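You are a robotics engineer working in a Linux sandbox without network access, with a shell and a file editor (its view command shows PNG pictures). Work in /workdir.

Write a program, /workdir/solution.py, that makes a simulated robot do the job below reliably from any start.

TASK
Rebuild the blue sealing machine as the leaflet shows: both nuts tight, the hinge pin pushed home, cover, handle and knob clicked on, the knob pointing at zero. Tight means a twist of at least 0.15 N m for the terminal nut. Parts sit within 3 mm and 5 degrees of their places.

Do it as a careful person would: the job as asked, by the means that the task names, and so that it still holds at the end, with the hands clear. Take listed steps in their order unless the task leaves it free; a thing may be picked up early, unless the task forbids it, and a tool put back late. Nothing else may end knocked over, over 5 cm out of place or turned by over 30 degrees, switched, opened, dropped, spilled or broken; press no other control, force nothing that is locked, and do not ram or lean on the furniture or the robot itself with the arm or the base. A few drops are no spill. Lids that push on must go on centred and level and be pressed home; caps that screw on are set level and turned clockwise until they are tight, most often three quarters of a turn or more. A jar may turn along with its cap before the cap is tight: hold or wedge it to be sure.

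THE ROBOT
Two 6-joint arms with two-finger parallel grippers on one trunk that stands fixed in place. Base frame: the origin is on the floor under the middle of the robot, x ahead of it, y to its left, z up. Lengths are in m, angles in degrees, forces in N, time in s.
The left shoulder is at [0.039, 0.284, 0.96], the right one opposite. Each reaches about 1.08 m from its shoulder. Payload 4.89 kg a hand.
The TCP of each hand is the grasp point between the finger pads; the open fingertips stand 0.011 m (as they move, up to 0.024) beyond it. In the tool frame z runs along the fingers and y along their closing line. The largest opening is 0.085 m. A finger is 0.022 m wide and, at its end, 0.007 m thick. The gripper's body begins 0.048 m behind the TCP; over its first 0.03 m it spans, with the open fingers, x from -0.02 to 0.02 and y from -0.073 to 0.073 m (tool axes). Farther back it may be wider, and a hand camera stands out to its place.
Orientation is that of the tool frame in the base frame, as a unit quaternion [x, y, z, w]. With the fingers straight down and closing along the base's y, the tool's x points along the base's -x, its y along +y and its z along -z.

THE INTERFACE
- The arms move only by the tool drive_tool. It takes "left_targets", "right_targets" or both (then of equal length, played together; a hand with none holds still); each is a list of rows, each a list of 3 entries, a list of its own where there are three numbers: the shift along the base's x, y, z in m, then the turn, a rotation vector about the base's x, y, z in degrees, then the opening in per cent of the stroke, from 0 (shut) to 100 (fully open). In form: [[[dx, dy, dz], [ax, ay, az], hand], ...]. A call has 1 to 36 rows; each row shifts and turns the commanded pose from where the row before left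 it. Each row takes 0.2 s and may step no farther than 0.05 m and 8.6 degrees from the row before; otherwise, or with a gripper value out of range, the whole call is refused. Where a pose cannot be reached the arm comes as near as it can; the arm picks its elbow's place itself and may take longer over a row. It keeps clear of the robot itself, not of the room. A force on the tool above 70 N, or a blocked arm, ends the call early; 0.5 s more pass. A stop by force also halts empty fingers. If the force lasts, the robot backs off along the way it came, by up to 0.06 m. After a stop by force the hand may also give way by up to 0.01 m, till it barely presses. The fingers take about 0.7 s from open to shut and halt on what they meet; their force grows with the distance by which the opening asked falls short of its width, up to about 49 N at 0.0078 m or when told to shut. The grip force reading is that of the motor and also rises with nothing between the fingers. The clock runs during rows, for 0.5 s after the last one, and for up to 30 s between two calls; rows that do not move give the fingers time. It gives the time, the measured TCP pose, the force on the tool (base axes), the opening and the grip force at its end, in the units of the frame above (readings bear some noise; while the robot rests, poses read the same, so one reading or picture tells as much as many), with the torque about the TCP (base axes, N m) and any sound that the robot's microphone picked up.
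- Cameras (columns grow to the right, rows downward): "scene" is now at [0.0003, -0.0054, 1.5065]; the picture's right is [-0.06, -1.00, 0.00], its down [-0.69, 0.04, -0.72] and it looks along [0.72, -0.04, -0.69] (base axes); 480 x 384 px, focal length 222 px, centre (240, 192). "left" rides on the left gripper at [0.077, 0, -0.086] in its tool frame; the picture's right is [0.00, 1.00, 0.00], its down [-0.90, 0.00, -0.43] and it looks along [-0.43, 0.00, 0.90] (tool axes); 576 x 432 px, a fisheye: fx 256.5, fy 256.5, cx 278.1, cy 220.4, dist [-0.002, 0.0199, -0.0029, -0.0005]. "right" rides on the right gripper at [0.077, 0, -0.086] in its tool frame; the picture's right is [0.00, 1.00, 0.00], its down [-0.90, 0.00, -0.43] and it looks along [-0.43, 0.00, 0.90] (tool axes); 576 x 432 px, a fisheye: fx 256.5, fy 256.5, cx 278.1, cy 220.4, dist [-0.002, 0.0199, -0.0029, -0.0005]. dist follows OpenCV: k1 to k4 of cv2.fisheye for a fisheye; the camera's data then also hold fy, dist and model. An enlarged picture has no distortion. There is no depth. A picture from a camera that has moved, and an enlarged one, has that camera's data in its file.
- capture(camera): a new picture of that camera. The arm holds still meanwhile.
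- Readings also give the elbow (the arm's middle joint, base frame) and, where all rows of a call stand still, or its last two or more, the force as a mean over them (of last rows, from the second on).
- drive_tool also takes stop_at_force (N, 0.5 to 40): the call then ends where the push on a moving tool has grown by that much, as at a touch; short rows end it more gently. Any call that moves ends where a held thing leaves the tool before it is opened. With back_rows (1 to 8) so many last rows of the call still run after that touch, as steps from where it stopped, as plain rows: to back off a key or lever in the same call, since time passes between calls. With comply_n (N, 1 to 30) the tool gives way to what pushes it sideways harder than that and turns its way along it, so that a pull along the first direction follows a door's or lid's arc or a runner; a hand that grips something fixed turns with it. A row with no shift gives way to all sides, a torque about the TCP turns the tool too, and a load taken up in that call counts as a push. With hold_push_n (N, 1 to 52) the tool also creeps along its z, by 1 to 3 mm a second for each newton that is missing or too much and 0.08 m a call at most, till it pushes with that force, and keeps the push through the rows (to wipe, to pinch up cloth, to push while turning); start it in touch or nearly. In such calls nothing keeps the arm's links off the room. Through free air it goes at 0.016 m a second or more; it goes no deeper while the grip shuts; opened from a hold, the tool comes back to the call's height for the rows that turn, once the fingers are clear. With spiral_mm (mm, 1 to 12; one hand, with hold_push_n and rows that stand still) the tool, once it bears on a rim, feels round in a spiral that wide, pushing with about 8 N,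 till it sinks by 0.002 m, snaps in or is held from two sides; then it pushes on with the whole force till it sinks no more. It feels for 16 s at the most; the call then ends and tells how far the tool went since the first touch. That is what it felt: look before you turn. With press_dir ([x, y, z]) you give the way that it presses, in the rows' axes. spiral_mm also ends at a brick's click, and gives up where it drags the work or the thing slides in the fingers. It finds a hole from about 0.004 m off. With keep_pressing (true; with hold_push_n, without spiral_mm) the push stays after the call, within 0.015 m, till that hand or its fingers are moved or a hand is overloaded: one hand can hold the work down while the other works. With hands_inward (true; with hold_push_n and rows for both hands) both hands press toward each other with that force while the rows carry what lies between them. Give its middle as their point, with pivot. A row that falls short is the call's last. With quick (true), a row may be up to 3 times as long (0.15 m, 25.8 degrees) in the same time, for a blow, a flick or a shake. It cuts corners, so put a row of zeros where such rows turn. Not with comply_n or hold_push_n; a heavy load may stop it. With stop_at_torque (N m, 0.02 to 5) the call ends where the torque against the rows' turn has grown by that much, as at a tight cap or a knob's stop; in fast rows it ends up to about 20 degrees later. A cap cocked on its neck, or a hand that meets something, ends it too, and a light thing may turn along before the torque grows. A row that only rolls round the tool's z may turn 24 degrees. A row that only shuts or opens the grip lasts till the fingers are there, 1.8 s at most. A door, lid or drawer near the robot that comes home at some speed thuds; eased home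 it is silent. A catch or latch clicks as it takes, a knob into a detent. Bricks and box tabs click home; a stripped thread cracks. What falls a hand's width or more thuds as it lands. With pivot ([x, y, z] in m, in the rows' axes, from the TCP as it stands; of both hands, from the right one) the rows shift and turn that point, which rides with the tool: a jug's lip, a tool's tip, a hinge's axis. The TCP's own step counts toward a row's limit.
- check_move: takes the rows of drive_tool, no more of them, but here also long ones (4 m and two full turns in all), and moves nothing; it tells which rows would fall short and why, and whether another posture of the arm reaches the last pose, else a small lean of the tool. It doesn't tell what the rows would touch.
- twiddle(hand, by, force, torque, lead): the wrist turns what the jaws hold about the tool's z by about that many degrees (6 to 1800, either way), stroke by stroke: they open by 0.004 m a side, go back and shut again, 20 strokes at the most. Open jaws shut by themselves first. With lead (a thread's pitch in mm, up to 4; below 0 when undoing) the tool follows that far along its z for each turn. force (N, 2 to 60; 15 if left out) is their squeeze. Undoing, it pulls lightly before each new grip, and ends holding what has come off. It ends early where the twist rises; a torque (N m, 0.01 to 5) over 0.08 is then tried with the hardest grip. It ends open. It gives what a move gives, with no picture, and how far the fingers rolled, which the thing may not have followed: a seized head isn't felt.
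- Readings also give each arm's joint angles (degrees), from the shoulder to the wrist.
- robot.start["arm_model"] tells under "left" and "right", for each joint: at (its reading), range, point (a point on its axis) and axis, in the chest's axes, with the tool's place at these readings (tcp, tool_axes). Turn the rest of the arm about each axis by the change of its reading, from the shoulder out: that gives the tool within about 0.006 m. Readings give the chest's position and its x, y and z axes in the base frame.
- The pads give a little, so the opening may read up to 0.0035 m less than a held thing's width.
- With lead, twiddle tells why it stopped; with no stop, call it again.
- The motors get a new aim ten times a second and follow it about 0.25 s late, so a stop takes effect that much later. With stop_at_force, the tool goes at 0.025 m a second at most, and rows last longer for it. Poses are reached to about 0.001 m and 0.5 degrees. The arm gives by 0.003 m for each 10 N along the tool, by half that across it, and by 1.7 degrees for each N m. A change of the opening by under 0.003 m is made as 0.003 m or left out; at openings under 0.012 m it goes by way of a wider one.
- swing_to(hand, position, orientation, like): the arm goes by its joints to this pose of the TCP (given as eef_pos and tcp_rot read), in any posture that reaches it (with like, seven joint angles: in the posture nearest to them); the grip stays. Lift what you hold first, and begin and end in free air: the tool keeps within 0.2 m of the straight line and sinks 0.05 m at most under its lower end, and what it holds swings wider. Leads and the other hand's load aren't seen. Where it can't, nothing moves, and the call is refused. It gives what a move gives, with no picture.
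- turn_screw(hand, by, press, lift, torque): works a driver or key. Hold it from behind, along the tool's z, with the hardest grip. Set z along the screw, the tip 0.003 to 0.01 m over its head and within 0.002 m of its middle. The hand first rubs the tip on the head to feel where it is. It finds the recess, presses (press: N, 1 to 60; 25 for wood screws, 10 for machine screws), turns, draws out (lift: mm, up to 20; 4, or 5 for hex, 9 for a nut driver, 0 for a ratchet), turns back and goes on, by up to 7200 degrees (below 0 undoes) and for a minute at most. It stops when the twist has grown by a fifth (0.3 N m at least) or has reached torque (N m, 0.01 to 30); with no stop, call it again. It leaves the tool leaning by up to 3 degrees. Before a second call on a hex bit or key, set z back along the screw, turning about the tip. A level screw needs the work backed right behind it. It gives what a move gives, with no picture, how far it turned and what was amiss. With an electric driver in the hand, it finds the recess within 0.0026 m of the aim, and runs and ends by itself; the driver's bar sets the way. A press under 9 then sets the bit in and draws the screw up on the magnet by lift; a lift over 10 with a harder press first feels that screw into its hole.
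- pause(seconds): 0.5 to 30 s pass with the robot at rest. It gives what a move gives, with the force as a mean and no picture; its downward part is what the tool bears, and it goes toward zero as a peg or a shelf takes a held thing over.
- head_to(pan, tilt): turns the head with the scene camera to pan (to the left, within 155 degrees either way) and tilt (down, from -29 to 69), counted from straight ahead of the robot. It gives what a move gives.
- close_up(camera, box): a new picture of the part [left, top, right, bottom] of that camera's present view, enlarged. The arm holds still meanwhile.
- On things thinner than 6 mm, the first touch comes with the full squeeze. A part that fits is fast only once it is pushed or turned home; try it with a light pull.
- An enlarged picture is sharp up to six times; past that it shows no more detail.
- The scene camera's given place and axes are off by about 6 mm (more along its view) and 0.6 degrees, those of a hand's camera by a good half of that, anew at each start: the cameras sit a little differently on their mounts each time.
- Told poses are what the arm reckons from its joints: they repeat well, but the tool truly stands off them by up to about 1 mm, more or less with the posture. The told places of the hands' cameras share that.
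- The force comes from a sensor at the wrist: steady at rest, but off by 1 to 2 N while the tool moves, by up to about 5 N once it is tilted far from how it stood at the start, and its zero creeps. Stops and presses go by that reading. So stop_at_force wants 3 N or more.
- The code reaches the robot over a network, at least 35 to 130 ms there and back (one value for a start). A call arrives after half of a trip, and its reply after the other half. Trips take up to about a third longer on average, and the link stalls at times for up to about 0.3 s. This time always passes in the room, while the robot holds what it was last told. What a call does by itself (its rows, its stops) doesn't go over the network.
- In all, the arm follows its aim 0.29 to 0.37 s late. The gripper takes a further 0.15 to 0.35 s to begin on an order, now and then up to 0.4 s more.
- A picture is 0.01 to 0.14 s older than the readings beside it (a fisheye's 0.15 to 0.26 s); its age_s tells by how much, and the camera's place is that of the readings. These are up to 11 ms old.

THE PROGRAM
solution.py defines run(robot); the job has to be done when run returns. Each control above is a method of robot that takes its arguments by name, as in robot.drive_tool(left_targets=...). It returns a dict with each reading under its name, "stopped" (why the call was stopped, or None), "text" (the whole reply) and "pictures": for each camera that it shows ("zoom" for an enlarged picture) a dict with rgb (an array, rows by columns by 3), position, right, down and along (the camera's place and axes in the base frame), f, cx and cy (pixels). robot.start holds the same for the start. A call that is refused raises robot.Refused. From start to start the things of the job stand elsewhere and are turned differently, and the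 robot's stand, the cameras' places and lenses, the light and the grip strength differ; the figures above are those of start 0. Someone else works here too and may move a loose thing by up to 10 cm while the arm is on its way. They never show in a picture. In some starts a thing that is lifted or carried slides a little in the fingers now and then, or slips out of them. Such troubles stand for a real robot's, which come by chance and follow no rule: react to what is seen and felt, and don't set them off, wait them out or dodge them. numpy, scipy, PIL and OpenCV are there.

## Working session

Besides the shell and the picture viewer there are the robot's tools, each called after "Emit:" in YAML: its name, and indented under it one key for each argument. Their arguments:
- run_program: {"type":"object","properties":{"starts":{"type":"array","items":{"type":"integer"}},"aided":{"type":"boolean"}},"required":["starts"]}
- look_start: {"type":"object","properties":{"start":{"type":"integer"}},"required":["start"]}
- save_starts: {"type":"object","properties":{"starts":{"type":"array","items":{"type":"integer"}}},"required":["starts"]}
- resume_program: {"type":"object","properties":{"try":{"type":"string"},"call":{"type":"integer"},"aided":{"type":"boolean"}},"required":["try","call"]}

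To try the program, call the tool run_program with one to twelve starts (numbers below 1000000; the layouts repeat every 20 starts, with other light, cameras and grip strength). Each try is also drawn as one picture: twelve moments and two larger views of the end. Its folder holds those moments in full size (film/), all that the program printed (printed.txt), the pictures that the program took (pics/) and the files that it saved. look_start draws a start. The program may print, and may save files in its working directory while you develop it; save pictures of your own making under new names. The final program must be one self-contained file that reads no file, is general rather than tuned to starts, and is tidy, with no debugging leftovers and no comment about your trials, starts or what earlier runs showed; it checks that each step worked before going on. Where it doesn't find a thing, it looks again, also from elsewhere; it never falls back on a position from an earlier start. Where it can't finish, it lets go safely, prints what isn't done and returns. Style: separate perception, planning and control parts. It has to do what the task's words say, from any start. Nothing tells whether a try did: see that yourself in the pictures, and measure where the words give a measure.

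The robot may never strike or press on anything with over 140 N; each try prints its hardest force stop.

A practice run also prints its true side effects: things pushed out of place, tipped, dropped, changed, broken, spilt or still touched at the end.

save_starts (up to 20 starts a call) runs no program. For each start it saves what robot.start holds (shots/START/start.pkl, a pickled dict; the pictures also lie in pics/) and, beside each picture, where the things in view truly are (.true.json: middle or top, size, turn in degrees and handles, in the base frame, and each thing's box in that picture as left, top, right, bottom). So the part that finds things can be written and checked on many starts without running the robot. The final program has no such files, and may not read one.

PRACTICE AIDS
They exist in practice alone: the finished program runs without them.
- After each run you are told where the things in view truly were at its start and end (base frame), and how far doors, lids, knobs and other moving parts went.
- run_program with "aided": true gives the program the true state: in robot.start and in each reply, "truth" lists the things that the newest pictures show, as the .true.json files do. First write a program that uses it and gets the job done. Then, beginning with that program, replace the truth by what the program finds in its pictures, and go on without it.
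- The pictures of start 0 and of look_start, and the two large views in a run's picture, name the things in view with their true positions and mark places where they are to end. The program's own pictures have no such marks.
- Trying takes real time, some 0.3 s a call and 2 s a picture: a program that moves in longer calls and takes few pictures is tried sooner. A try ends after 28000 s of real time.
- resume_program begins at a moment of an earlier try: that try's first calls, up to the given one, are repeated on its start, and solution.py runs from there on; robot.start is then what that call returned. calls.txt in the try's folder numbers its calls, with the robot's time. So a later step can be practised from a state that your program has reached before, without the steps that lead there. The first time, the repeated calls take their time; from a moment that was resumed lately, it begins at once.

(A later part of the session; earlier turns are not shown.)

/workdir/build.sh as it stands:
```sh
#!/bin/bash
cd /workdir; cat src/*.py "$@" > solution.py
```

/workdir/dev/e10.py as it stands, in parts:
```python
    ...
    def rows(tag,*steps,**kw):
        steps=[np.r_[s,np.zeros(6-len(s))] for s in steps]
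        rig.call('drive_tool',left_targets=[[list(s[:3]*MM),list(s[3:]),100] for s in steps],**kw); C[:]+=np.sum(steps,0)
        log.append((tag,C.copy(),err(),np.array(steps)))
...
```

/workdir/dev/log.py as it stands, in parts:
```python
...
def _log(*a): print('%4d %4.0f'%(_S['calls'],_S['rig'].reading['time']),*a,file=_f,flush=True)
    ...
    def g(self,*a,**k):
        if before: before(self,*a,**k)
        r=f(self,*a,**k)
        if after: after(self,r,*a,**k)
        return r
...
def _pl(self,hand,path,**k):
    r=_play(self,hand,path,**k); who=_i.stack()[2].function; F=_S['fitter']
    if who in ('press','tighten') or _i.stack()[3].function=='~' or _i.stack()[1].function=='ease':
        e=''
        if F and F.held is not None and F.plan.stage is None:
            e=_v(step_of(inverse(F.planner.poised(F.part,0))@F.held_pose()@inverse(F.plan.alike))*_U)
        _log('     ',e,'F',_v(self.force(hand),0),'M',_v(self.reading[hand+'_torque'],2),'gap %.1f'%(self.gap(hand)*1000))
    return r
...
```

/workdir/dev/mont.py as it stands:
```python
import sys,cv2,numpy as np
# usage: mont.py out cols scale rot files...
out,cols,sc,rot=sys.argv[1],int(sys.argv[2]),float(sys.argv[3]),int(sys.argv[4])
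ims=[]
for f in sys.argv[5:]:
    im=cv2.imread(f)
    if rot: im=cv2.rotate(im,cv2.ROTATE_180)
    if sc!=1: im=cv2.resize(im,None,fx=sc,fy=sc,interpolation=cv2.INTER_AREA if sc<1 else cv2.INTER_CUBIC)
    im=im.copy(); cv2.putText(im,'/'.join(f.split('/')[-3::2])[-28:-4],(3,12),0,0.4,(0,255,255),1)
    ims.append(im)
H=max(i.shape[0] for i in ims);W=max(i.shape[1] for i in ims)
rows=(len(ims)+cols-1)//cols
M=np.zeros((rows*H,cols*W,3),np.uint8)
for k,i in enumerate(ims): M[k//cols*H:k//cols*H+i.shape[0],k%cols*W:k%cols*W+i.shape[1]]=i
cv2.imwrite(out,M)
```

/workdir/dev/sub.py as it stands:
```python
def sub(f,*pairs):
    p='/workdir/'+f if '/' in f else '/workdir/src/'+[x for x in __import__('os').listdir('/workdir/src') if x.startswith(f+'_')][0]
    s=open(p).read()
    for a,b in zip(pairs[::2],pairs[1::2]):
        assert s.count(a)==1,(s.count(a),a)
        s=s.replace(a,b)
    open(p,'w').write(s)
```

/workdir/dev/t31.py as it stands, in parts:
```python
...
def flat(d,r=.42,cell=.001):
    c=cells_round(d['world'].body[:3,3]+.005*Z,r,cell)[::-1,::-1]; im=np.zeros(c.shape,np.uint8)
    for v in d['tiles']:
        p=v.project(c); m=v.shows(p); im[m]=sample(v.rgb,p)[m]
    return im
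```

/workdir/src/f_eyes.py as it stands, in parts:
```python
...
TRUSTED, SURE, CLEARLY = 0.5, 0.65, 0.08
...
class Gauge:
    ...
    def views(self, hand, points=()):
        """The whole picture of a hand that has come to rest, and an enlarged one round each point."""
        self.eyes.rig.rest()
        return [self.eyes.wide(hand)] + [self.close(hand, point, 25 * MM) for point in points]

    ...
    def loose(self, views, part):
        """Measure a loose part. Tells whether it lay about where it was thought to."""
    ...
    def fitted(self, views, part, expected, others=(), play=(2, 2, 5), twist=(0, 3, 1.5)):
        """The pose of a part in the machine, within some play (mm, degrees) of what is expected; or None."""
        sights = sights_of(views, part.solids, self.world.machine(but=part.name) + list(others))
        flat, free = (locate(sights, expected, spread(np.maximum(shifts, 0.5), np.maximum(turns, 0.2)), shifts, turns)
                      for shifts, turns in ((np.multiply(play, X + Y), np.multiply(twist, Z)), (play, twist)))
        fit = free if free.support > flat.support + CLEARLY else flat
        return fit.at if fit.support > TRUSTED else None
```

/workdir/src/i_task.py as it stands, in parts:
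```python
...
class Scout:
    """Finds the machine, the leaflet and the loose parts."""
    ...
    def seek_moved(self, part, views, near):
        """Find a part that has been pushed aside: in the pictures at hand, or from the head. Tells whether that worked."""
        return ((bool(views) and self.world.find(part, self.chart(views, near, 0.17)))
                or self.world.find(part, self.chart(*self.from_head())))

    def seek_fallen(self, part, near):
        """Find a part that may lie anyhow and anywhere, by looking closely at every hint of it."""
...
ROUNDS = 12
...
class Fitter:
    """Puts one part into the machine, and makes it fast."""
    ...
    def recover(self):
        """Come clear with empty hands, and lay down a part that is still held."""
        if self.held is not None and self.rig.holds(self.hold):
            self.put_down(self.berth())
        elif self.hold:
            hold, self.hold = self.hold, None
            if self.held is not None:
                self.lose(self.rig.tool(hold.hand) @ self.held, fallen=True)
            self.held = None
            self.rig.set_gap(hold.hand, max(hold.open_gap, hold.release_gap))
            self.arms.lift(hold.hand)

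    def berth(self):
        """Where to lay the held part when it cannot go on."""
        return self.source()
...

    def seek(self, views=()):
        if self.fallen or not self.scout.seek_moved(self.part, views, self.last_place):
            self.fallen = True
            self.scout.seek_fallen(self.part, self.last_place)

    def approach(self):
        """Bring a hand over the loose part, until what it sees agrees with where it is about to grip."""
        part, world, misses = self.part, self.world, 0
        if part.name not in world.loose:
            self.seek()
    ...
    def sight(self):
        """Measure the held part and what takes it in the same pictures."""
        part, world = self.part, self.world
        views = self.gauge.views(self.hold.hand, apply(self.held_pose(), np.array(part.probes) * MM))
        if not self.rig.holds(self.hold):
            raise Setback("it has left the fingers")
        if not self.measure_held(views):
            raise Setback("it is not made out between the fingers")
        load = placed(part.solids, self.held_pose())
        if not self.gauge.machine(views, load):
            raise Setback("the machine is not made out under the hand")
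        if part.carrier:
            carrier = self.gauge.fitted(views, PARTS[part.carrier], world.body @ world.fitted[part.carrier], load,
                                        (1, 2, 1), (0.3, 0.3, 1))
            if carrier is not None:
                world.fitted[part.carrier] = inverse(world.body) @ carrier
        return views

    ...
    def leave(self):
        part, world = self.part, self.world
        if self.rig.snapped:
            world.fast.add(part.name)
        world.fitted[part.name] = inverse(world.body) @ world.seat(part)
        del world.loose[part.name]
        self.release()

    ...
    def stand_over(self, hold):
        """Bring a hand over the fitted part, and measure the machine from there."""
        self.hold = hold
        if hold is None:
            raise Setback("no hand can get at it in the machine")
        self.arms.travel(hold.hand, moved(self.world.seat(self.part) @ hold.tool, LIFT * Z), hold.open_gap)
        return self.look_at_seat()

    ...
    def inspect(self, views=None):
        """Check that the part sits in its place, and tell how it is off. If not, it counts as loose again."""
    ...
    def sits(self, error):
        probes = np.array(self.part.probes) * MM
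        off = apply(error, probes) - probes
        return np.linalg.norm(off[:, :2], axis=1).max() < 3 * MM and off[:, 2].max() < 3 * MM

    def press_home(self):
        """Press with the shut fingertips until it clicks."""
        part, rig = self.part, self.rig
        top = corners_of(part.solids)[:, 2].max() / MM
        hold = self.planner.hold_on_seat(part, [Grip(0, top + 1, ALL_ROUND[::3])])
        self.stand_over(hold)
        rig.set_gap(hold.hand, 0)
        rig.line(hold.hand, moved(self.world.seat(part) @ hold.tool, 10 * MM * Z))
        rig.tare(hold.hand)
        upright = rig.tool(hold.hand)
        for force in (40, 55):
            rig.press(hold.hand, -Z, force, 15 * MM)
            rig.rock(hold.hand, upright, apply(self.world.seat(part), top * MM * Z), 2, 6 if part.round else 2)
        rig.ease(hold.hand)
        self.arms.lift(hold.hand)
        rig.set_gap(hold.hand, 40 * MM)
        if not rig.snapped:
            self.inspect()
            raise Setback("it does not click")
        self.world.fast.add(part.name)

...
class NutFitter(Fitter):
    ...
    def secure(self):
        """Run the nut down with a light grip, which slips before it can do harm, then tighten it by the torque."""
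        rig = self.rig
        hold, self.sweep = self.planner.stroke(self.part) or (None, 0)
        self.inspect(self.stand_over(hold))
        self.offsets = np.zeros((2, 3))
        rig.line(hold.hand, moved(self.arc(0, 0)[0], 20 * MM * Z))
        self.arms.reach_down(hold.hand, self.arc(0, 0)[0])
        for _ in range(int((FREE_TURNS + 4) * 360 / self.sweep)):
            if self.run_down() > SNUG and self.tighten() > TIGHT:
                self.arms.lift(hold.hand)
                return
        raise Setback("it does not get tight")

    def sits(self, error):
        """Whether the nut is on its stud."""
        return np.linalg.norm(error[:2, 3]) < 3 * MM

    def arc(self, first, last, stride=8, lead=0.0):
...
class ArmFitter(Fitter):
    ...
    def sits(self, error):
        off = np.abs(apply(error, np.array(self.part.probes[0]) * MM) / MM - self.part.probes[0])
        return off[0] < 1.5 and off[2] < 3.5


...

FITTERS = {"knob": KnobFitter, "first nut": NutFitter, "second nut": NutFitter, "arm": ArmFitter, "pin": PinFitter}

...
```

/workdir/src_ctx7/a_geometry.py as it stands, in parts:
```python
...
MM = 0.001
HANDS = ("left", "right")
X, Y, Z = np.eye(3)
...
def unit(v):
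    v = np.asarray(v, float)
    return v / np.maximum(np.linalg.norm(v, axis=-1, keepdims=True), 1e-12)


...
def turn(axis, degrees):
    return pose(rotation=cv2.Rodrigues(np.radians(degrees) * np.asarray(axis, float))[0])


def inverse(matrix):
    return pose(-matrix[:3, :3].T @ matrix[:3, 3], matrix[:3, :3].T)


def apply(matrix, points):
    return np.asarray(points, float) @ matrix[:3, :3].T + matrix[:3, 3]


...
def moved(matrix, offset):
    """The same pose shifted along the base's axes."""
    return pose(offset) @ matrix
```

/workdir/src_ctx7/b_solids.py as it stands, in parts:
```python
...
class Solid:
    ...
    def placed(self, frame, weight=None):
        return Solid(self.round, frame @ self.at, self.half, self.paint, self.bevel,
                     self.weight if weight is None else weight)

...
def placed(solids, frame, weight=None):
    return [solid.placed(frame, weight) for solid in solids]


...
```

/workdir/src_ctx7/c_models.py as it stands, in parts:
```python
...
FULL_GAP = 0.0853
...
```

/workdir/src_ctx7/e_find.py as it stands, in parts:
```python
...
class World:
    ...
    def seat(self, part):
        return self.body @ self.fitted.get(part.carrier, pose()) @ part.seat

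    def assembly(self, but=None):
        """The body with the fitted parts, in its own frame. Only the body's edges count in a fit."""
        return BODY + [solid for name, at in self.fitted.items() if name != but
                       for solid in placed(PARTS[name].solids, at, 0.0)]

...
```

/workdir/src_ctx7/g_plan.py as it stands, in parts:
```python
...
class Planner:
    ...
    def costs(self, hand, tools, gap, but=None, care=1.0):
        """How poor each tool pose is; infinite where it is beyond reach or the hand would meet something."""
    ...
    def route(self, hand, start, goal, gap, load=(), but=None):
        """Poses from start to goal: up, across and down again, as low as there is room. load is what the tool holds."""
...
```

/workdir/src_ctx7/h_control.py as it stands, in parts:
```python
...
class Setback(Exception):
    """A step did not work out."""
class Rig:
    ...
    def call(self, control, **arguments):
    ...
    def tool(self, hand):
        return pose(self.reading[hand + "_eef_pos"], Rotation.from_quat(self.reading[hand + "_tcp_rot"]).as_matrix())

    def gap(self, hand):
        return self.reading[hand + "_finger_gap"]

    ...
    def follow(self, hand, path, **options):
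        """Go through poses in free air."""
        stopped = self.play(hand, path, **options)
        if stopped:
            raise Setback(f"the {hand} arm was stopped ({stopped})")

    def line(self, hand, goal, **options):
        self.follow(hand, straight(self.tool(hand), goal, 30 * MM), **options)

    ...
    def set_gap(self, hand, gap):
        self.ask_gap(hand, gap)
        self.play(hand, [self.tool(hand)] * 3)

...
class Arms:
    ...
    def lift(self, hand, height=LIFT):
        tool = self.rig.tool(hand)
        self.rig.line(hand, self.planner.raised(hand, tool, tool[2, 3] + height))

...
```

```bash
cd /workdir; awk '/===== bar/,/===== strip/' runs/038_start33/log.txt | sed -n '5,30p' | cut -c1-100 | sed 's/  */ /g'; for d in runs/038_*; do echo -n "${d#*start}: "; awk '/===== pin/,/===== handle/' $d/log.txt | python3 -c "
import sys,re,numpy as np
L=sys.stdin.read(); F=[np.hypot(float(a),float(b)) for a,b in re.findall(r'\d F (\S+) (\S+)',L)]
print('n',len(F),'med %.1f max %.0f'%(np.median(F),max(F)),'aligns',L.count('aligned'),'proud',re.findall(r'fitted d \S+ (\S+).*sup (\S+)',L)[-1])"; done
```

```text
 88 124 shut gap 14.0 force 45
 94 131 f018_held d -0.5 -0.1 -0.4 0.0 -0.8 -0.3 sup 0.72 n 171
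 94 131 f019_held d -0.6 -0.1 -0.6 0.0 -1.1 -0.3 sup 0.73 n 171
 94 131 f020_machine d 0.0 -0.0 -0.2 -0.1 0.1 0.1 sup 0.85 n 417
 95 133 aligned -0.10 0.15 -0.63 -0.15 0.15 -0.25
 103 140 F 0 0 5 M -0.30 0.16 0.00 gap 14.0
 104 141 F 0 -0 3 M -0.20 0.08 -0.01 gap 14.0
 105 142 F 0 0 1 M -0.14 0.08 0.00 gap 14.0
 111 146 f021_machine d -0.0 -0.1 0.3 -0.2 0.1 -0.0 sup 0.78 n 681
 111 146 f022_fitted d 0.5 -0.7 -0.1 0.0 0.0 0.6 sup 0.67 n 157
 111 146 f023_fitted d -1.8 -0.7 6.7 0.0 3.9 0.2 sup 0.80 n 161
 111 146 SETBACK it does not sit in its place
 111 146 TRUE insulating bar 0.889 -0.056 0.785 yaw -92.0 tilt 0 z [0.779, 0.791]
 113 150 plan right lean 20 yaw 0 at -20 0 12 cost 1.7 spare 16 src 0.888 -0.053 0.786 -93 up -0.1
 117 158 f024_loose d -2.0 0.2 -4.6 0.0 -0.0 -0.2 sup 0.83 n 56
 120 161 f025_loose d 1.2 -0.2 -2.0 -0.0 0.0 0.1 sup 0.86 n 60
 123 163 f026_loose d -3.6 0.2 -0.8 0.0 0.0 -0.0 sup 0.85 n 56
 126 165 f027_loose d 2.7 -0.0 -0.9 -0.0 -0.0 0.1 sup 0.86 n 58
 127 166 plan right lean -20 yaw 0 at 20 0 12 cost 1.7 spare 16 src 0.889 -0.051 0.778 -93 up -0.1
 130 173 f028_loose d 5.4 -0.4 2.4 0.0 0.0 0.3 sup 0.78 n 52
 133 176 f029_loose d -0.9 0.1 2.3 0.0 0.0 0.0 sup 0.81 n 58
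 136 178 f030_loose d -0.3 0.2 0.7 0.0 0.0 -0.1 sup 0.83 n 56
 138 182 shut gap 14.0 force 46
 144 186 f031_held d -0.0 -0.2 -3.0 0.1 -2.7 -0.5 sup 0.68 n 153
 144 186 f032_held d -0.4 -0.2 -2.9 0.1 -3.4 -0.5 sup 0.70 n 154
 144 186 f033_machine d -0.3 0.2 -0.0 -0.1 0.1 0.0 sup 0.86 n 448
24: 25: n 4 med 3.2 max 5 aligns 3 proud ('10.7', '0.68')
27: 29: 30: 33: 34: 35: 36: 37: 38: 39: 
numpy/_core/fromnumeric.py:3860: RuntimeWarning: Mean of empty slice.
  return _methods._mean(a, axis=axis, dtype=dtype,
numpy/_core/_methods.py:144: RuntimeWarning: invalid value encountered in scalar divide
  ret = ret.dtype.type(ret / rcount)
Traceback (most recent call last):
  File "<string>", line 4, in <module>
    print('n',len(F),'med %.1f max %.0f'%(np.median(F),max(F)),'aligns',L.count('aligned'),'proud',re.findall(r'fitted d \S+ (\S+).*sup (\S+)',L)[-1])
                                                       ~~~^^^
ValueError: max() iterable argument is empty
numpy/_core/fromnumeric.py:3860: RuntimeWarning: Mean of empty slice.
  return _methods._mean(a, axis=axis, dtype=dtype,
numpy/_core/_methods.py:144: RuntimeWarning: invalid value encountered in scalar divide
  ret = ret.dtype.type(ret / rcount)
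Traceback (most recent call last):
  File "<string>", line 4, in <module>
    print('n',len(F),'med %.1f max %.0f'%(np.median(F),max(F)),'aligns',L.count('aligned'),'proud',re.findall(r'fitted d \S+ (\S+).*sup (\S+)',L)[-1])
                                                       ~~~^^^
ValueError: max() iterable argument is empty
numpy/_core/fromnumeric.py:3860: RuntimeWarning: Mean of empty slice.
  return _methods._mean(a, axis=axis, dtype=dtype,
numpy/_core/_methods.py:144: RuntimeWarning: invalid value encountered in scalar divide
  ret = ret.dtype.type(ret / rcount)
Traceback (most recent call last):
  File "<string>", line 4, in <module>
    print('n',len(F),'med %.1f max %.0f'%(np.median(F),max(F)),'aligns',L.count('aligned'),'proud',re.findall(r'fitted d \S+ (\S+).*sup (\S+)',L)[-1])
                                                       ~~~^^^
ValueError: max() iterable argument is empty
numpy/_core/fromnumeric.py:3860: RuntimeWarning: Mean of empty slice.
  return _methods._mean(a, axis=axis, dtype=dtype,
numpy/_core/_methods.py:144: RuntimeWarning: invalid value encountered in scalar divide
  ret = ret.dtype.type(ret / rcount)
Traceback (most recent call last):
  File "<string>", line 4, in <module>
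    print('n',len(F),'med %.1f max %.0f'%(np.median(F),max(F)),'aligns',L.count('aligned'),'proud',re.findall(r'fitted d \S+ (\S+).*sup (\S+)',L)[-1])
                                                       ~~~^^^
ValueError: max() iterable argument is empty
numpy/_core/fromnumeric.py:3860: RuntimeWarning: Mean of empty slice.
  return _methods._mean(a, axis=axis, dtype=dtype,
numpy/_core/_methods.py:144: RuntimeWarning: invalid value encountered in scalar divide
  ret = ret.dtype.type(ret / rcount)
Traceback (most recent call last):
  File "<string>", line 4, in <module>
    print('n',len(F),'med %.1f max %.0f'%(np.median(F),max(F)),'aligns',L.count('aligned'),'proud',re.findall(r'fitted d \S+ (\S+).*sup (\S+)',L)[-1])
                                                       ~~~^^^
ValueError: max() iterable argument is empty
numpy/_core/fromnumeric.py:3860: RuntimeWarning: Mean of empty slice.
  return _methods._mean(a, axis=axis, dtype=dtype,
numpy/_core/_methods.py:144: RuntimeWarning: invalid value encountered in scalar divide
  ret = ret.dtype.type(ret / rcount)
Traceback (most recent call last):
  File "<string>", line 4, in <module>
    print('n',len(F),'med %.1f max %.0f'%(np.median(F),max(F)),'aligns',L.count('aligned'),'proud',re.findall(r'fitted d \S+ (\S+).*sup (\S+)',L)[-1])
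                                                       ~~~^^^
ValueError: max() iterable argument is empty
numpy/_core/fromnumeric.py:3860: RuntimeWarning: Mean of empty slice.
  return _methods._mean(a, axis=axis, dtype=dtype,
numpy/_core/_methods.py:144: RuntimeWarning: invalid value encountered in scalar divide
  ret = ret.dtype.type(ret / rcount)
Traceback (most recent call last):
  File "<string>", line 4, in <module>
    print('n',len(F),'med %.1f max %.0f'%(np.median(F),max(F)),'aligns',L.count('aligned'),'proud',re.findall(r'fitted d \S+ (\S+).*sup (\S+)',L)[-1])
                                                       ~~~^^^
ValueError: max() iterable argument is empty
numpy/_core/fromnumeric.py:3860: RuntimeWarning: Mean of empty slice.
  return _methods._mean(a, axis=axis, dtype=dtype,
numpy/_core/_methods.py:144: RuntimeWarning: invalid value encountered in scalar divide
  ret = ret.dtype.type(ret / rcount)
Traceback (most recent call last):
  File "<string>", line 4, in <module>
    print('n',len(F),'med %.1f max %.0f'%(np.median(F),max(F)),'aligns',L.count('aligned'),'proud',re.findall(r'fitted d \S+ (\S+).*sup (\S+)',L)[-1])
                                                       ~~~^^^
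ValueError: max() iterable argument is empty
numpy/_core/fromnumeric.py:3860: RuntimeWarning: Mean of empty slice.
  return _methods._mean(a, axis=axis, dtype=dtype,
numpy/_core/_methods.py:144: RuntimeWarning: invalid value encountered in scalar divide
  ret = ret.dtype.type(ret / rcount)
Traceback (most recent call last):
  File "<string>", line 4, in <module>
    print('n',len(F),'med %.1f max %.0f'%(np.median(F),max(F)),'aligns',L.count('aligned'),'proud',re.findall(r'fitted d \S+ (\S+).*sup (\S+)',L)[-1])
                                                       ~~~^^^
ValueError: max() iterable argument is empty
numpy/_core/fromnumeric.py:3860: RuntimeWarning: Mean of empty slice.
  return _methods._mean(a, axis=axis, dtype=dtype,
numpy/_core/_methods.py:144: RuntimeWarning: invalid value encountered in scalar divide
  ret = ret.dtype.type(ret / rcount)
Traceback (most recent call last):
  File "<string>", line 4, in <module>
    print('n',len(F),'med %.1f max %.0f'%(np.median(F),max(F)),'aligns',L.count('aligned'),'proud',re.findall(r'fitted d \S+ (\S+).*sup (\S+)',L)[-1])
                                                       ~~~^^^
ValueError: max() iterable argument is empty
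numpy/_core/fromnumeric.py:3860: RuntimeWarning: Mean of empty slice.
  return _methods._mean(a, axis=axis, dtype=dtype,
numpy/_core/_methods.py:144: RuntimeWarning: invalid value encountered in scalar divide
  ret = ret.dtype.type(ret / rcount)
Traceback (most recent call last):
  File "<string>", line 4, in <module>
    print('n',len(F),'med %.1f max %.0f'%(np.median(F),max(F)),'aligns',L.count('aligned'),'proud',re.findall(r'fitted d \S+ (\S+).*sup (\S+)',L)[-1])
                                                       ~~~^^^
ValueError: max() iterable argument is empty
```

```bash
cd /workdir; export OMP_NUM_THREADS=1; python - <<'EOF' 2>&1 | tail -20
exec(open('/workdir/dev/sub.py').read())
sub('dev/log.py',"_i.stack()[1].function=='ease'","_i.stack()[1].function in('ease','press')")
import glob,re
for p in ('bar','strip','first nut','cover','arm','pin','handle'):
    out=p+':'
    for d in sorted(glob.glob('runs/038_*')):
        L=open(d+'/log.txt').read().split('===== '+p+' ')[1].split('=====')[0]
        m=re.findall(r'fitted d (\S+) (\S+) (\S+) .*sup (\S+)',L); m=m[-2:] if p in('handle','pin') else m[:2]
        out+=' %s/%s(%s)'%(m[0][3][2:],m[1][3][2:],m[1][1 if p=='pin' else 2])+('x%d'%L.count('aligned') if L.count('aligned')>1 else '')
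    print(out)
EOF
python dev/mont.py /tmp/m.png 1 0.7 0 runs/038_start33/f022_fitted.jpg runs/038_start33/f023_fitted.jpg 2>&1 | tail -3
```

```text
bar: 69/76(-1.7) 83/87(-1.0) 81/84(-1.0) 85/91(-1.7) 87/78(5.4) 67/80(6.7)x2 87/75(4.9)x2 84/89(-1.2) 77/87(-1.4) 88/68(5.5) 74/82(-1.9) 87/92(-1.4)
strip: 75/75(-0.2) 77/76(0.1) 76/77(0.4) 81/81(0.4) 83/83(0.5) 76/74(0.1) 77/78(0.5) 79/79(-0.1) 80/79(0.1) 79/80(0.6) 75/75(0.2) 76/72(-0.9)
first nut: 52/74(4.6) 50/75(4.8) 60/69(5.3) 53/77(4.9) 45/72(4.6) 44/78(5.7) 47/71(4.7) 49/77(5.7) 44/74(5.6) 61/67(5.7)x2 60/68(5.7) 44/77(5.4)
cover: 81/81(0.5) 79/79(0.3) 80/80(0.6) 85/85(0.1) 85/85(0.2) 82/81(-0.0) 80/80(0.2) 83/83(0.4) 81/81(0.5) 79/80(0.7) 77/77(0.2) 82/81(0.2)
arm: 72/72(-0.4) 77/78(0.5) 71/84(-0.6) 83/83(-1.0)x2 80/83(-1.1) 71/68(0.6)x2 82/82(-0.8) 66/69(-0.2) 82/83(-0.1) 65/72(-1.8) 75/76(-0.5) 75/76(0.7)
pin: 84/84(10.3) 68/68(10.7)x3 84/84(10.3) 95/95(10.4) 92/92(10.8) 92/92(10.2) 90/90(9.5) 89/89(9.8) 86/86(9.9) 95/95(10.4) 87/87(10.1) 91/91(10.1)
handle: 89/79(1.1)x2 62/69(1.6) 80/85(1.3) 91/85(-0.0) 85/89(0.1) 75/75(0.2) 86/89(0.1) 84/81(1.4) 70/71(0.4) 81/85(0.2) 85/89(0.1) 63/54(2.3)
```

View /tmp/m.png

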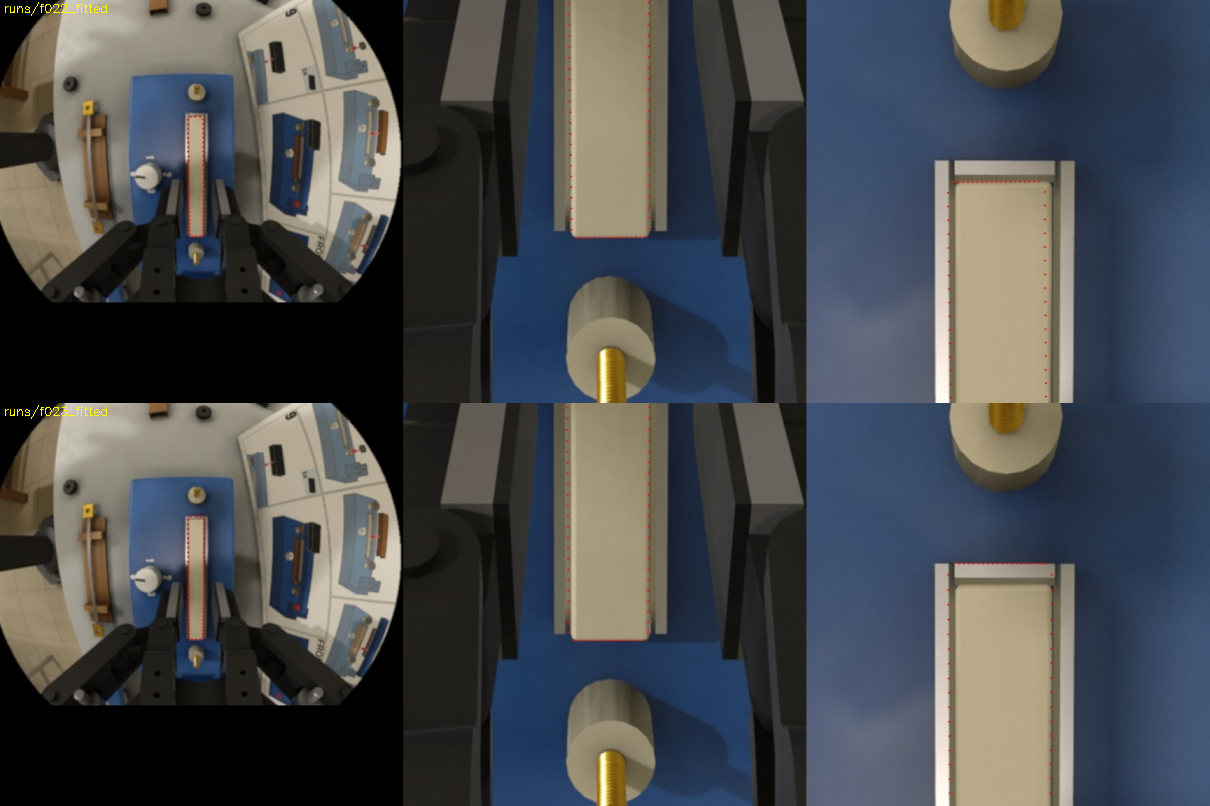

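```bash
cd /workdir; python - <<'EOF' 2>&1 | tail
exec(open('/workdir/dev/sub.py').read())
sub('f','fit = free if free.support > flat.support + CLEARLY else flat','fit = flat if flat.support > max(free.support - 2 * CLEARLY, TRUSTED) else free')
sub('i','''        self.inspect(self.stand_over(hold))
''','''        self.stand_over(hold)
''','''        raise Setback("it does not get tight")
''','''        self.arms.lift(hold.hand)
        self.inspect()
        raise Setback("it does not get tight")
''','''        """Whether the nut is on its stud."""
        return np.linalg.norm(error[:2, 3]) < 3 * MM
''','''        """Whether the nut is on its stud, where the thread holds it at once."""
        return np.linalg.norm(error[:2, 3]) < 6 * MM and abs(error[2, 2]) > 0.98 and apply(error, 6 * MM * Z)[2] < 14 * MM
''','''        off = np.abs(apply(error, np.array(self.part.probes[0]) * MM) / MM - self.part.probes[0])
        return off[0] < 1.5 and off[2] < 3.5
''','''        off = np.abs(apply(error, np.array(self.part.probes[0]) * MM) / MM - self.part.probes[0])
        return (off < (1.5, 3, 3.5)).all()
''','''    def seek(self, views=()):
        if self.fallen or not self.scout.seek_moved(self.part, views, self.last_place):
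            self.fallen = True
            self.scout.seek_fallen(self.part, self.last_place)
''','''    def seek(self, views=()):
        part, world = self.part, self.world
        if self.fallen or not self.scout.seek_moved(part, views, self.last_place):
            self.fallen = True
            self.scout.seek_fallen(part, self.last_place)
        if any(self.sits(inverse(world.seat(part)) @ world.loose[part.name] @ alike) for alike in part.alike):
            world.note_fitted(part)
            raise Setback("it turns out to lie in its place")
''','''        part, world = self.part, self.world
        if self.rig.snapped:
            world.fast.add(part.name)
        world.fitted[part.name] = inverse(world.body) @ world.seat(part)
        del world.loose[part.name]
''','''        if self.rig.snapped:
            self.world.fast.add(self.part.name)
        self.world.note_fitted(self.part)
''')
sub('e','''    def assembly(self''','''    def note_fitted(self, part):
        self.fitted[part.name] = inverse(self.body) @ self.seat(part)
        del self.loose[part.name]

    def assembly(self''')
EOF
cat > dev/e61.py <<'EOF'


# ---- development: let go of some parts on purpose, to exercise the recovery
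_carry=Fitter.carry; _dropped=set()
def _drop(F,at):
    rig,part,hand,planner=F.rig,F.part,F.hold.hand,F.planner
    rng=_S.setdefault('rng',np.random.default_rng(int(_S['start']['pictures']['scene']['rgb'].sum())))
    if part.name in _dropped or rng.random()>_SHARE: _dropped.add(part.name); return _carry(F,at)
    _dropped.add(part.name); path=planner.route(hand,rig.tool(hand),at@inverse(F.held),rig.gap(hand),placed(part.solids,F.held),part.name)
    if rng.random()<_TILT and not part.rest and part.name!='arm':
        k=min(len(path)-1,int(rng.integers(2,5))); rig.follow(hand,path[:k]); t=rig.tool(hand)
        ax=X if not part.round else unit(np.r_[rng.normal(size=2),0]); g=moved(t@turn(ax,rng.choice([-1,1])*rng.uniform(50,62)),.01*Z)
        if np.isfinite(planner.costs(hand,g[None],FULL_GAP,part.name)[0]): rig.line(hand,g)
        rig.set_gap(hand,FULL_GAP); rig.line(hand,moved(t,.02*Z)); _log('DROP tilted')
    else:
        k=int(rng.integers(0,max(len(path)-2,1))); rows=[]; last=rig.tool(hand)
        for i,a in enumerate(path[:k+3]):
            rows.append([(a[:3,3]-last[:3,3]).tolist(),Rotation.from_matrix(a[:3,:3]@last[:3,:3].T).as_rotvec(degrees=True).tolist(),0 if i<k else min(100,100*(F.hold.width+.008)/FULL_GAP)]); last=a
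        for f in range(0,len(rows),36): rig.call('drive_tool',**{hand+'_targets':rows[f:f+36]})
        rig.set_gap(hand,F.hold.open_gap); _log('DROP %d/%d'%(k,len(path)))
    F.gauge.views(hand); raise Setback("dropped")
Fitter.carry=_drop; _SHARE,_TILT=1.0,.4
NutFitter.secure=lambda F:None
_inst=Fitter.install
def _in(F):
    try: _inst(F)
    except Exception:
        import traceback; _log('FAILED',traceback.format_exc()[-600:]); F.world.loose.pop(F.part.name,None); _print('FAILED',F.part.name)
        for h in HANDS: F.rig.set_gap(h,FULL_GAP)
        if F.part.name=='arm': raise Setback('arm')
Fitter.install=_in
_print=print
def print(*a,**k):
    if k: _print(*a,**k)
    else:
        import sys,traceback
        if sys.exc_info()[0] is not Setback: _log('ERROR',traceback.format_exc()[-900:])
_sf=Scout.seek_fallen
def _seek(S,part,near):
    try: _sf(S,part,near)
    except Setback as s:
        if 'nowhere' in str(s): raise KeyError('not found')
        raise
Scout.seek_fallen=_seek; ROUNDS=7
EOF
./build.sh dev/log.py dev/e61.py
```

```text
(no output)
```

Emit:
run_program:
  starts: [1,2,3,6,8,12,13,18]
  aided: true

```text
start 1: the program ran to its end; ended at 1623 s after 718 calls; force stops 0; side effects: bs nut on the floor; picture: runs/039_start1/film.png
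truly, at the start (base frame, m): sealing machine body middle [0.793, -0.069, 0.781], turned -94.0 degrees; insulating bar middle [0.614, 0.182, 0.736], turned -96.0 degrees; heating strip middle [0.676, 0.0, 0.748], turned -94.0 degrees; pressing arm middle [0.681, -0.349, 0.751], turned 115.0 degrees; hinge pin middle [0.819, -0.278, 0.755], turned -93.0 degrees; terminal nut middle [0.786, 0.238, 0.736], turned -85.0 degrees; terminal nut middle [0.832, 0.133, 0.736], turned 68.0 degrees; strip cover middle [0.675, 0.167, 0.738], turned -70.0 degrees; arm handle middle [0.983, 0.229, 0.737], turned 174.0 degrees; timer knob middle [0.824, -0.339, 0.738], turned 103.0 degrees; strip rest middle [0.676, 0.0, 0.738], turned -94.0 degrees
truly, at the end (base frame, m): sealing machine body middle [0.792, -0.068, 0.781], turned -93.0 degrees; insulating bar middle [0.81, -0.043, 0.785], turned -93.0 degrees; heating strip middle [0.81, -0.042, 0.793], turned -94.0 degrees; pressing arm middle [0.747, -0.305, 0.743], turned 169.0 degrees; hinge pin middle [0.807, -0.249, 0.747], turned -90.0 degrees; terminal nut middle [0.815, 0.04, 0.806], turned 76.0 degrees; strip cover middle [0.81, -0.043, 0.787], turned 87.0 degrees; arm handle middle [0.983, 0.229, 0.737], turned 174.0 degrees; timer knob middle [0.763, -0.037, 0.787], turned -93.0 degrees
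FAILED second nut
solution.py:363: RuntimeWarning: invalid value encountered in sqrt
  return np.sqrt(0.0575 ** 2 - (0.037 - (FULL_GAP - gap) / 2) ** 2) - 0.0327
FAILED arm

start 2: the program ran to its end; ended at 3615 s after 1695 calls; force stops 0; side effects: none; picture: runs/039_start2/film.png
truly, at the start (base frame, m): sealing machine body middle [0.795, -0.117, 0.781], turned -91.0 degrees; insulating bar middle [0.655, 0.092, 0.736], turned -116.0 degrees; heating strip middle [0.688, -0.095, 0.748], turned -97.0 degrees; pressing arm middle [0.655, -0.339, 0.751], turned -101.0 degrees; hinge pin middle [0.8, -0.345, 0.755], turned -110.0 degrees; terminal nut middle [0.898, 0.16, 0.736], turned 100.0 degrees; terminal nut middle [0.837, 0.083, 0.736], turned -177.0 degrees; strip cover middle [0.748, 0.147, 0.738], turned 98.0 degrees; arm handle middle [0.969, 0.226, 0.737], turned -146.0 degrees; timer knob middle [0.79, -0.442, 0.738], turned -148.0 degrees; strip rest middle [0.688, -0.095, 0.738], turned -97.0 degrees; pin rest middle [0.799, -0.346, 0.743], turned -110.0 degrees; year block middle [0.706, -0.553, 0.753], turned -90.0 degrees; day block middle [0.761, -0.553, 0.753], turned -90.0 degrees; leaflet middle [0.967, -0.104, 0.863], turned -90.0 degrees
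truly, at the end (base frame, m): sealing machine body middle [0.795, -0.117, 0.781], turned -90.0 degrees; insulating bar middle [0.811, -0.09, 0.785], turned -91.0 degrees; heating strip middle [0.81, -0.09, 0.793], turned 90.0 degrees; pressing arm middle [0.813, -0.115, 0.82], turned -92.0 degrees; hinge pin middle [0.79, -0.297, 0.736], turned 57.0 degrees; terminal nut middle [0.81, -0.173, 0.806], turned -16.0 degrees; terminal nut middle [0.811, -0.007, 0.806], turned -4.0 degrees; strip cover middle [0.814, -0.091, 0.79], turned 89.0 degrees; arm handle middle [0.817, -0.029, 0.842], turned -92.0 degrees; timer knob middle [1.071, -0.569, 0.742], turned -179.0 degrees
FAILED knob
FAILED cover
FAILED pin

start 3: the program ran to its end; ended at 1343 s after 563 calls; force stops 0; side effects: none; picture: runs/039_start3/film.png
truly, at the start (base frame, m): sealing machine body middle [0.795, -0.077, 0.781], turned -88.0 degrees; insulating bar middle [0.643, 0.21, 0.736], turned -113.0 degrees; heating strip middle [0.673, -0.081, 0.748], turned -101.0 degrees; pressing arm middle [0.689, -0.314, 0.751], turned -90.0 degrees; hinge pin middle [0.786, -0.264, 0.755], turned -78.0 degrees; terminal nut middle [0.79, 0.264, 0.736], turned -177.0 degrees; terminal nut middle [0.657, 0.104, 0.736], turned -166.0 degrees; strip cover middle [0.748, 0.255, 0.738], turned -86.0 degrees; arm handle middle [0.859, 0.259, 0.737], turned -52.0 degrees; timer knob middle [0.795, -0.363, 0.738], turned 150.0 degrees; pin rest middle [0.786, -0.265, 0.743], turned -78.0 degrees; year block middle [0.733, -0.501, 0.753], turned -88.0 degrees; day block middle [0.788, -0.499, 0.753], turned -88.0 degrees; strip rest middle [0.673, -0.081, 0.738], turned -101.0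 degrees; month block middle [0.735, -0.556, 0.753], turned -88.0 degrees; month block middle [0.79, -0.554, 0.753], turned -88.0 degrees
truly, at the end (base frame, m): sealing machine body middle [0.795, -0.077, 0.781], turned -88.0 degrees; insulating bar middle [0.81, -0.049, 0.785], turned -88.0 degrees; heating strip middle [0.677, -0.058, 0.759], turned 170.0 degrees; pressing arm middle [0.613, -0.309, 0.743], turned -99.0 degrees; hinge pin middle [0.786, -0.264, 0.755], turned -78.0 degrees; terminal nut middle [0.826, 0.085, 0.738], turned 9.0 degrees; terminal nut middle [0.807, 0.034, 0.806], turned 88.0 degrees; strip cover middle [0.803, 0.068, 0.743], turned -177.0 degrees; arm handle middle [0.859, 0.259, 0.737], turned -52.0 degrees; timer knob middle [0.765, -0.302, 0.742], turned -171.0 degrees
FAILED knob
FAILED strip
FAILED second nut
FAILED cover
solution.py:363: RuntimeWarning: invalid value encountered in sqrt
  return np.sqrt(0.0575 ** 2 - (0.037 - (FULL_GAP - gap) / 2) ** 2) - 0.0327
FAILED arm

start 6: the program ran to its end; ended at 1404 s after 738 calls; force stops 0; side effects: bs arm on the floor; picture: runs/039_start6/film.png
truly, at the start (base frame, m): sealing machine body middle [0.675, -0.067, 0.781], turned -44.0 degrees; insulating bar middle [0.337, 0.018, 0.736], turned -42.0 degrees; heating strip middle [0.551, -0.109, 0.748], turned -39.0 degrees; pressing arm middle [0.706, -0.288, 0.751], turned 144.0 degrees; hinge pin middle [0.799, -0.232, 0.755], turned -61.0 degrees; terminal nut middle [0.502, 0.186, 0.736], turned 25.0 degrees; terminal nut middle [0.493, 0.082, 0.736], turned 180.0 degrees; strip cover middle [0.412, 0.044, 0.738], turned -71.0 degrees; arm handle middle [0.56, 0.242, 0.737],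 turned 90.0 degrees; timer knob middle [0.911, -0.163, 0.738], turned -136.0 degrees; strip rest middle [0.551, -0.109, 0.738], turned -39.0 degrees; pin rest middle [0.799, -0.233, 0.743], turned -61.0 degrees; leaflet middle [0.791, 0.097, 0.863], turned -40.0 degrees
truly, at the end (base frame, m): sealing machine body middle [0.675, -0.066, 0.781], turned -44.0 degrees; insulating bar middle [0.666, -0.037, 0.786], turned -44.0 degrees; heating strip middle [0.647, -0.047, 0.781], turned -41.0 degrees; pressing arm middle [0.481, -0.7, 0.013], turned 56.0 degrees; hinge pin middle [0.799, -0.232, 0.755], turned -61.0 degrees; terminal nut middle [0.607, 0.021, 0.806], turned -74.0 degrees; strip cover middle [0.667, -0.036, 0.787], turned 136.0 degrees; arm handle middle [0.56, 0.242, 0.737], turned 90.0 degrees; timer knob middle [0.632, -0.068, 0.787], turned -44.0 degrees
FAILED strip
FAILED arm

start 8: the program ran to its end; ended at 3704 s after 2185 calls; force stops 0; side effects: none; picture: runs/039_start8/film.png
truly, at the start (base frame, m): sealing machine body middle [0.744, -0.02, 0.781], turned -38.0 degrees; insulating bar middle [0.523, -0.044, 0.736], turned -39.0 degrees; heating strip middle [0.671, -0.121, 0.748], turned -42.0 degrees; pressing arm middle [0.882, -0.275, 0.751], turned -44.0 degrees; hinge pin middle [0.895, -0.169, 0.755], turned -12.0 degrees; terminal nut middle [0.597, 0.164, 0.736], turned -50.0 degrees; terminal nut middle [0.571, 0.073, 0.736], turned -43.0 degrees; strip cover middle [0.53, 0.015, 0.738], turned -48.0 degrees; arm handle middle [0.608, 0.259, 0.737], turned 64.0 degrees; timer knob middle [0.957, -0.244, 0.738], turned -2.0 degrees; strip rest middle [0.671, -0.121, 0.738], turned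 -42.0 degrees; pin rest middle [0.896, -0.169, 0.743], turned -12.0 degrees; leaflet middle [0.881, 0.105, 0.863], turned -40.0 degrees
truly, at the end (base frame, m): sealing machine body middle [0.744, -0.02, 0.781], turned -38.0 degrees; insulating bar middle [0.732, 0.009, 0.785], turned -38.0 degrees; heating strip middle [0.732, 0.01, 0.793], turned 142.0 degrees; pressing arm middle [0.868, -0.274, 0.743], turned -40.0 degrees; hinge pin middle [0.891, -0.19, 0.747], turned -10.0 degrees; terminal nut middle [0.578, 0.145, 0.742], turned -149.0 degrees; terminal nut middle [0.677, 0.029, 0.785], turned -59.0 degrees; strip cover middle [0.556, 0.045, 0.738], turned -51.0 degrees; arm handle middle [0.608, 0.259, 0.737], turned 64.0 degrees; timer knob middle [0.916, -0.108, 0.738], turned 177.0 degrees
FAILED knob
FAILED first nut
FAILED second nut
FAILED cover
solution.py:363: RuntimeWarning: invalid value encountered in sqrt
  return np.sqrt(0.0575 ** 2 - (0.037 - (FULL_GAP - gap) / 2) ** 2) - 0.0327
FAILED arm

start 12: the program ran to its end; ended at 4989 s after 2014 calls; force stops 0; side effects: stamp leaflet was pushed out of place; picture: runs/039_start12/film.png
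truly, at the start (base frame, m): sealing machine body middle [0.778, -0.141, 0.781], turned 88.0 degrees; insulating bar middle [0.619, -0.01, 0.736], turned 90.0 degrees; heating strip middle [0.674, -0.083, 0.748], turned -89.0 degrees; pressing arm middle [0.662, -0.351, 0.751], turned -88.0 degrees; hinge pin middle [0.838, -0.353, 0.755], turned -89.0 degrees; terminal nut middle [0.803, 0.066, 0.736], turned -92.0 degrees; terminal nut middle [0.8, 0.14, 0.736], turned 78.0 degrees; strip cover middle [0.701, 0.088, 0.738], turned 167.0 degrees; arm handle middle [0.767, 0.208, 0.737], turned 118.0 degrees; timer knob middle [0.858, -0.415, 0.738], turned 4.0 degrees; strip rest middle [0.674, -0.083, 0.738], turned -89.0 degrees
truly, at the end (base frame, m): 
FAILED bar
FAILED first nut
FAILED cover
FAILED pin

start 13: the program ran to its end; ended at 2166 s after 1202 calls; force stops 0; side effects: none; picture: runs/039_start13/film.png
truly, at the start (base frame, m): sealing machine body middle [0.872, -0.081, 0.781], turned -92.0 degrees; insulating bar middle [0.72, 0.21, 0.736], turned -82.0 degrees; heating strip middle [0.749, -0.05, 0.748], turned -91.0 degrees; pressing arm middle [0.745, -0.29, 0.751], turned 84.0 degrees; hinge pin middle [0.92, -0.258, 0.755], turned -86.0 degrees; terminal nut middle [0.91, 0.175, 0.736], turned -39.0 degrees; terminal nut middle [0.708, 0.078, 0.736], turned 121.0 degrees; strip cover middle [0.843, 0.233, 0.738], turned -88.0 degrees; arm handle middle [1.016, 0.24, 0.737], turned -121.0 degrees; timer knob middle [0.98, -0.373, 0.738], turned 35.0 degrees; year block middle [0.839, -0.514, 0.753], turned -85.0 degrees; month block middle [0.844, -0.569, 0.753], turned -85.0 degrees; day block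 middle [0.894, -0.509, 0.753], turned -85.0 degrees; strip rest middle [0.749, -0.05, 0.738], turned -91.0 degrees
truly, at the end (base frame, m): sealing machine body middle [0.872, -0.081, 0.781], turned -92.0 degrees; insulating bar middle [0.889, -0.055, 0.785], turned -92.0 degrees; heating strip middle [0.889, -0.055, 0.793], turned -92.0 degrees; pressing arm middle [0.89, -0.08, 0.831], turned -93.0 degrees; hinge pin middle [0.877, -0.191, 0.822], turned 87.0 degrees; terminal nut middle [0.885, -0.138, 0.806], turned -72.0 degrees; terminal nut middle [0.892, 0.028, 0.806], turned 116.0 degrees; strip cover middle [0.889, -0.055, 0.787], turned -92.0 degrees; arm handle middle [0.954, 0.202, 0.737], turned -132.0 degrees; timer knob middle [0.842, -0.05, 0.787], turned -93.0 degrees
FAILED handle

start 18: the program ran to its end; ended at 1834 s after 1035 calls; force stops 0; side effects: bs strip on the floor; bs knob on the floor; picture: runs/039_start18/film.png
truly, at the start (base frame, m): sealing machine body middle [0.785, -0.031, 0.781], turned -84.0 degrees; insulating bar middle [0.616, 0.261, 0.736], turned -90.0 degrees; heating strip middle [0.643, 0.021, 0.748], turned -97.0 degrees; pressing arm middle [0.67, -0.223, 0.751], turned -78.0 degrees; hinge pin middle [0.778, -0.244, 0.755], turned -62.0 degrees; terminal nut middle [0.761, 0.283, 0.736], turned -7.0 degrees; terminal nut middle [0.768, 0.172, 0.736], turned 79.0 degrees; strip cover middle [0.685, 0.193, 0.738], turned -86.0 degrees; arm handle middle [0.834, 0.28, 0.737], turned -157.0 degrees; timer knob middle [0.778, -0.321, 0.738], turned -50.0 degrees; year block middle [0.739, -0.467, 0.753], turned -87.0 degrees; pin rest middle [0.778, -0.244, 0.743], turned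 -62.0 degrees; day block middle [0.794, -0.465, 0.753], turned -87.0 degrees; month block middle [0.741, -0.522, 0.753], turned -87.0 degrees; strip rest middle [0.643, 0.021, 0.738], turned -97.0 degrees; month block middle [0.796, -0.52, 0.753], turned -87.0 degrees
truly, at the end (base frame, m): sealing machine body middle [0.785, -0.031, 0.781], turned -84.0 degrees; heating strip middle [0.639, 0.157, 0.002], turned 105.0 degrees; pressing arm middle [0.801, -0.028, 0.816], turned -84.0 degrees; hinge pin middle [0.807, -0.139, 0.822], turned 94.0 degrees; terminal nut middle [0.848, 0.014, 0.736], turned 17.0 degrees; strip cover middle [0.798, -0.003, 0.787], turned 96.0 degrees; arm handle middle [0.792, 0.057, 0.838], turned 96.0 degrees
FAILED knob
FAILED strip
```

```bash
cd /workdir; cat > sm <<'EOF'
#!/usr/bin/env python3
import sys,glob,re
for d in sorted(glob.glob('/workdir/runs/'+sys.argv[1])):
    L=open(d+'/log.txt').read()
    if '===== '+sys.argv[2] not in L: continue
    L=L.split('===== '+sys.argv[2])[1].split('=====')[0]; out=[]; lt=set()
    for l in L.splitlines()[1:]:
        w=l.split()
        if len(w)<3: continue
        if w[2]=='TRUE':
            m=re.search(r'(\S+) (\S+) (\S+) yaw \S+ tilt (\S+)',l); t='T(%.0f,%.0f,%.0f t%s)'%(float(m[1])*100,float(m[2])*100,float(m[3])*1000-730,m[4])
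            if t not in lt: out.append(t)
            lt.add(t)
        elif w[2]=='examine': out.append('x' if w[-1]=='None' else 'X(%.0f,%.0f u%s s%s)'%(float(w[7])*100,float(w[8])*100,w[-3],w[-1][2:]))
        elif w[2]=='plan': out.append('stage' if 'STAGE' in l else 'plan')
        elif w[2]=='SETBACK': out.append('[%s %s]'%(w[0],' '.join(w[3:9])))
        elif w[2] in('ERROR','FAILED','shut'): out.append(w[2])
    print(d.split('start')[1]+':',' '.join(out)[:int(sys.argv[3]) if sys.argv[3:] else 600])
EOF
chmod +x sm; ./sm '039_*' knob 520
```

```text
1: plan plan shut [48 dropped] T(91,-34,8 t0) X(91,-35 u1.0 s83) plan plan shut T(76,-4,57 t0)
12: plan shut [44 dropped] T(82,-27,57 t0) X(82,-27 u1.0 s70) plan plan shut T(81,-17,57 t0)
13: plan shut [43 dropped] T(95,-38,105 t0) X(100,-39 u-1.0 s59) X(100,-39 u-1.0 s64) X(100,-27 u0.0 s51) x x stage shut stage shut plan plan shut T(84,-5,57 t0)
18: plan shut [51 dropped] T(90,-29,8 t180) X(90,-29 u-1.0 s63) X(90,-29 u-1.0 s60) X(83,-16 u-0.1 s60) x stage shut [111 no hand can take it where] T(74,23,12 t90) X(73,23 u0.0 s77) [122 no hand can take it where] X(73,23 u-0.0 s75) [131 no hand can take it where] X(73,23 u0.0 s75) [140 no hand can take it where] X(73,23 u-0.0 s74) [149 no hand can take it where] [149 the knob could not be fitted] FAILED
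2: plan shut [45 dropped] T(107,-57,12 t90) x x x x x x x x x x x [140 it is nowhere in sight] FAILED
3: plan shut [42 dropped] T(76,-30,12 t90) X(77,-31 u-0.0 s73) [54 no hand can take it where] X(77,-31 u-0.0 s71) [63 no hand can take it where] X(77,-31 u-0.0 s71) [72 no hand can take it where] X(77,-31 u-0.0 s74) [82 no hand can take it where] X(77,-31 u-0.0 s73) [91 no hand can take it where] X(77,-31 u-0.0 s71) [101 no hand can take it where] [101 the knob could not be fitted] FAILED
6: plan shut [44 dropped] T(85,-16,12 t90) X(85,-15 u0.0 s74) stage X(85,-15 u0.0 s73) stage X(85,-15 u0.0 s76) stage shut plan plan shut shut T(63,-7,57 t0)
8: plan plan shut [50 dropped] T(92,-11,8 t0) X(92,-11 u1.0 s51) x X(84,-8 u0.0 s63) X(97,-7 u0.0 s87) stage [92 no hand can take it where] X(92,-11 u1.0 s52) X(72,7 u-0.2 s55) x X(86,-10 u0.0 s50) X(97,-6 u0.0 s86) stage stage [153 the fingers met something on the] stage x X(73,9 u0.2 s54) X(85,-10 u0.0 s55) [195 no hand can take it where] X(92,-11 u1.0 s51) x X(85,-10 u0.0 s53) X(95,-8 u0.0 s53) [236 no hand can take it where] x X(72,7 u-0.2 s52) X(84,-9 u0.0 s65) [268 no hand can take it where] X(92,-11 u1.0 s51) X
```

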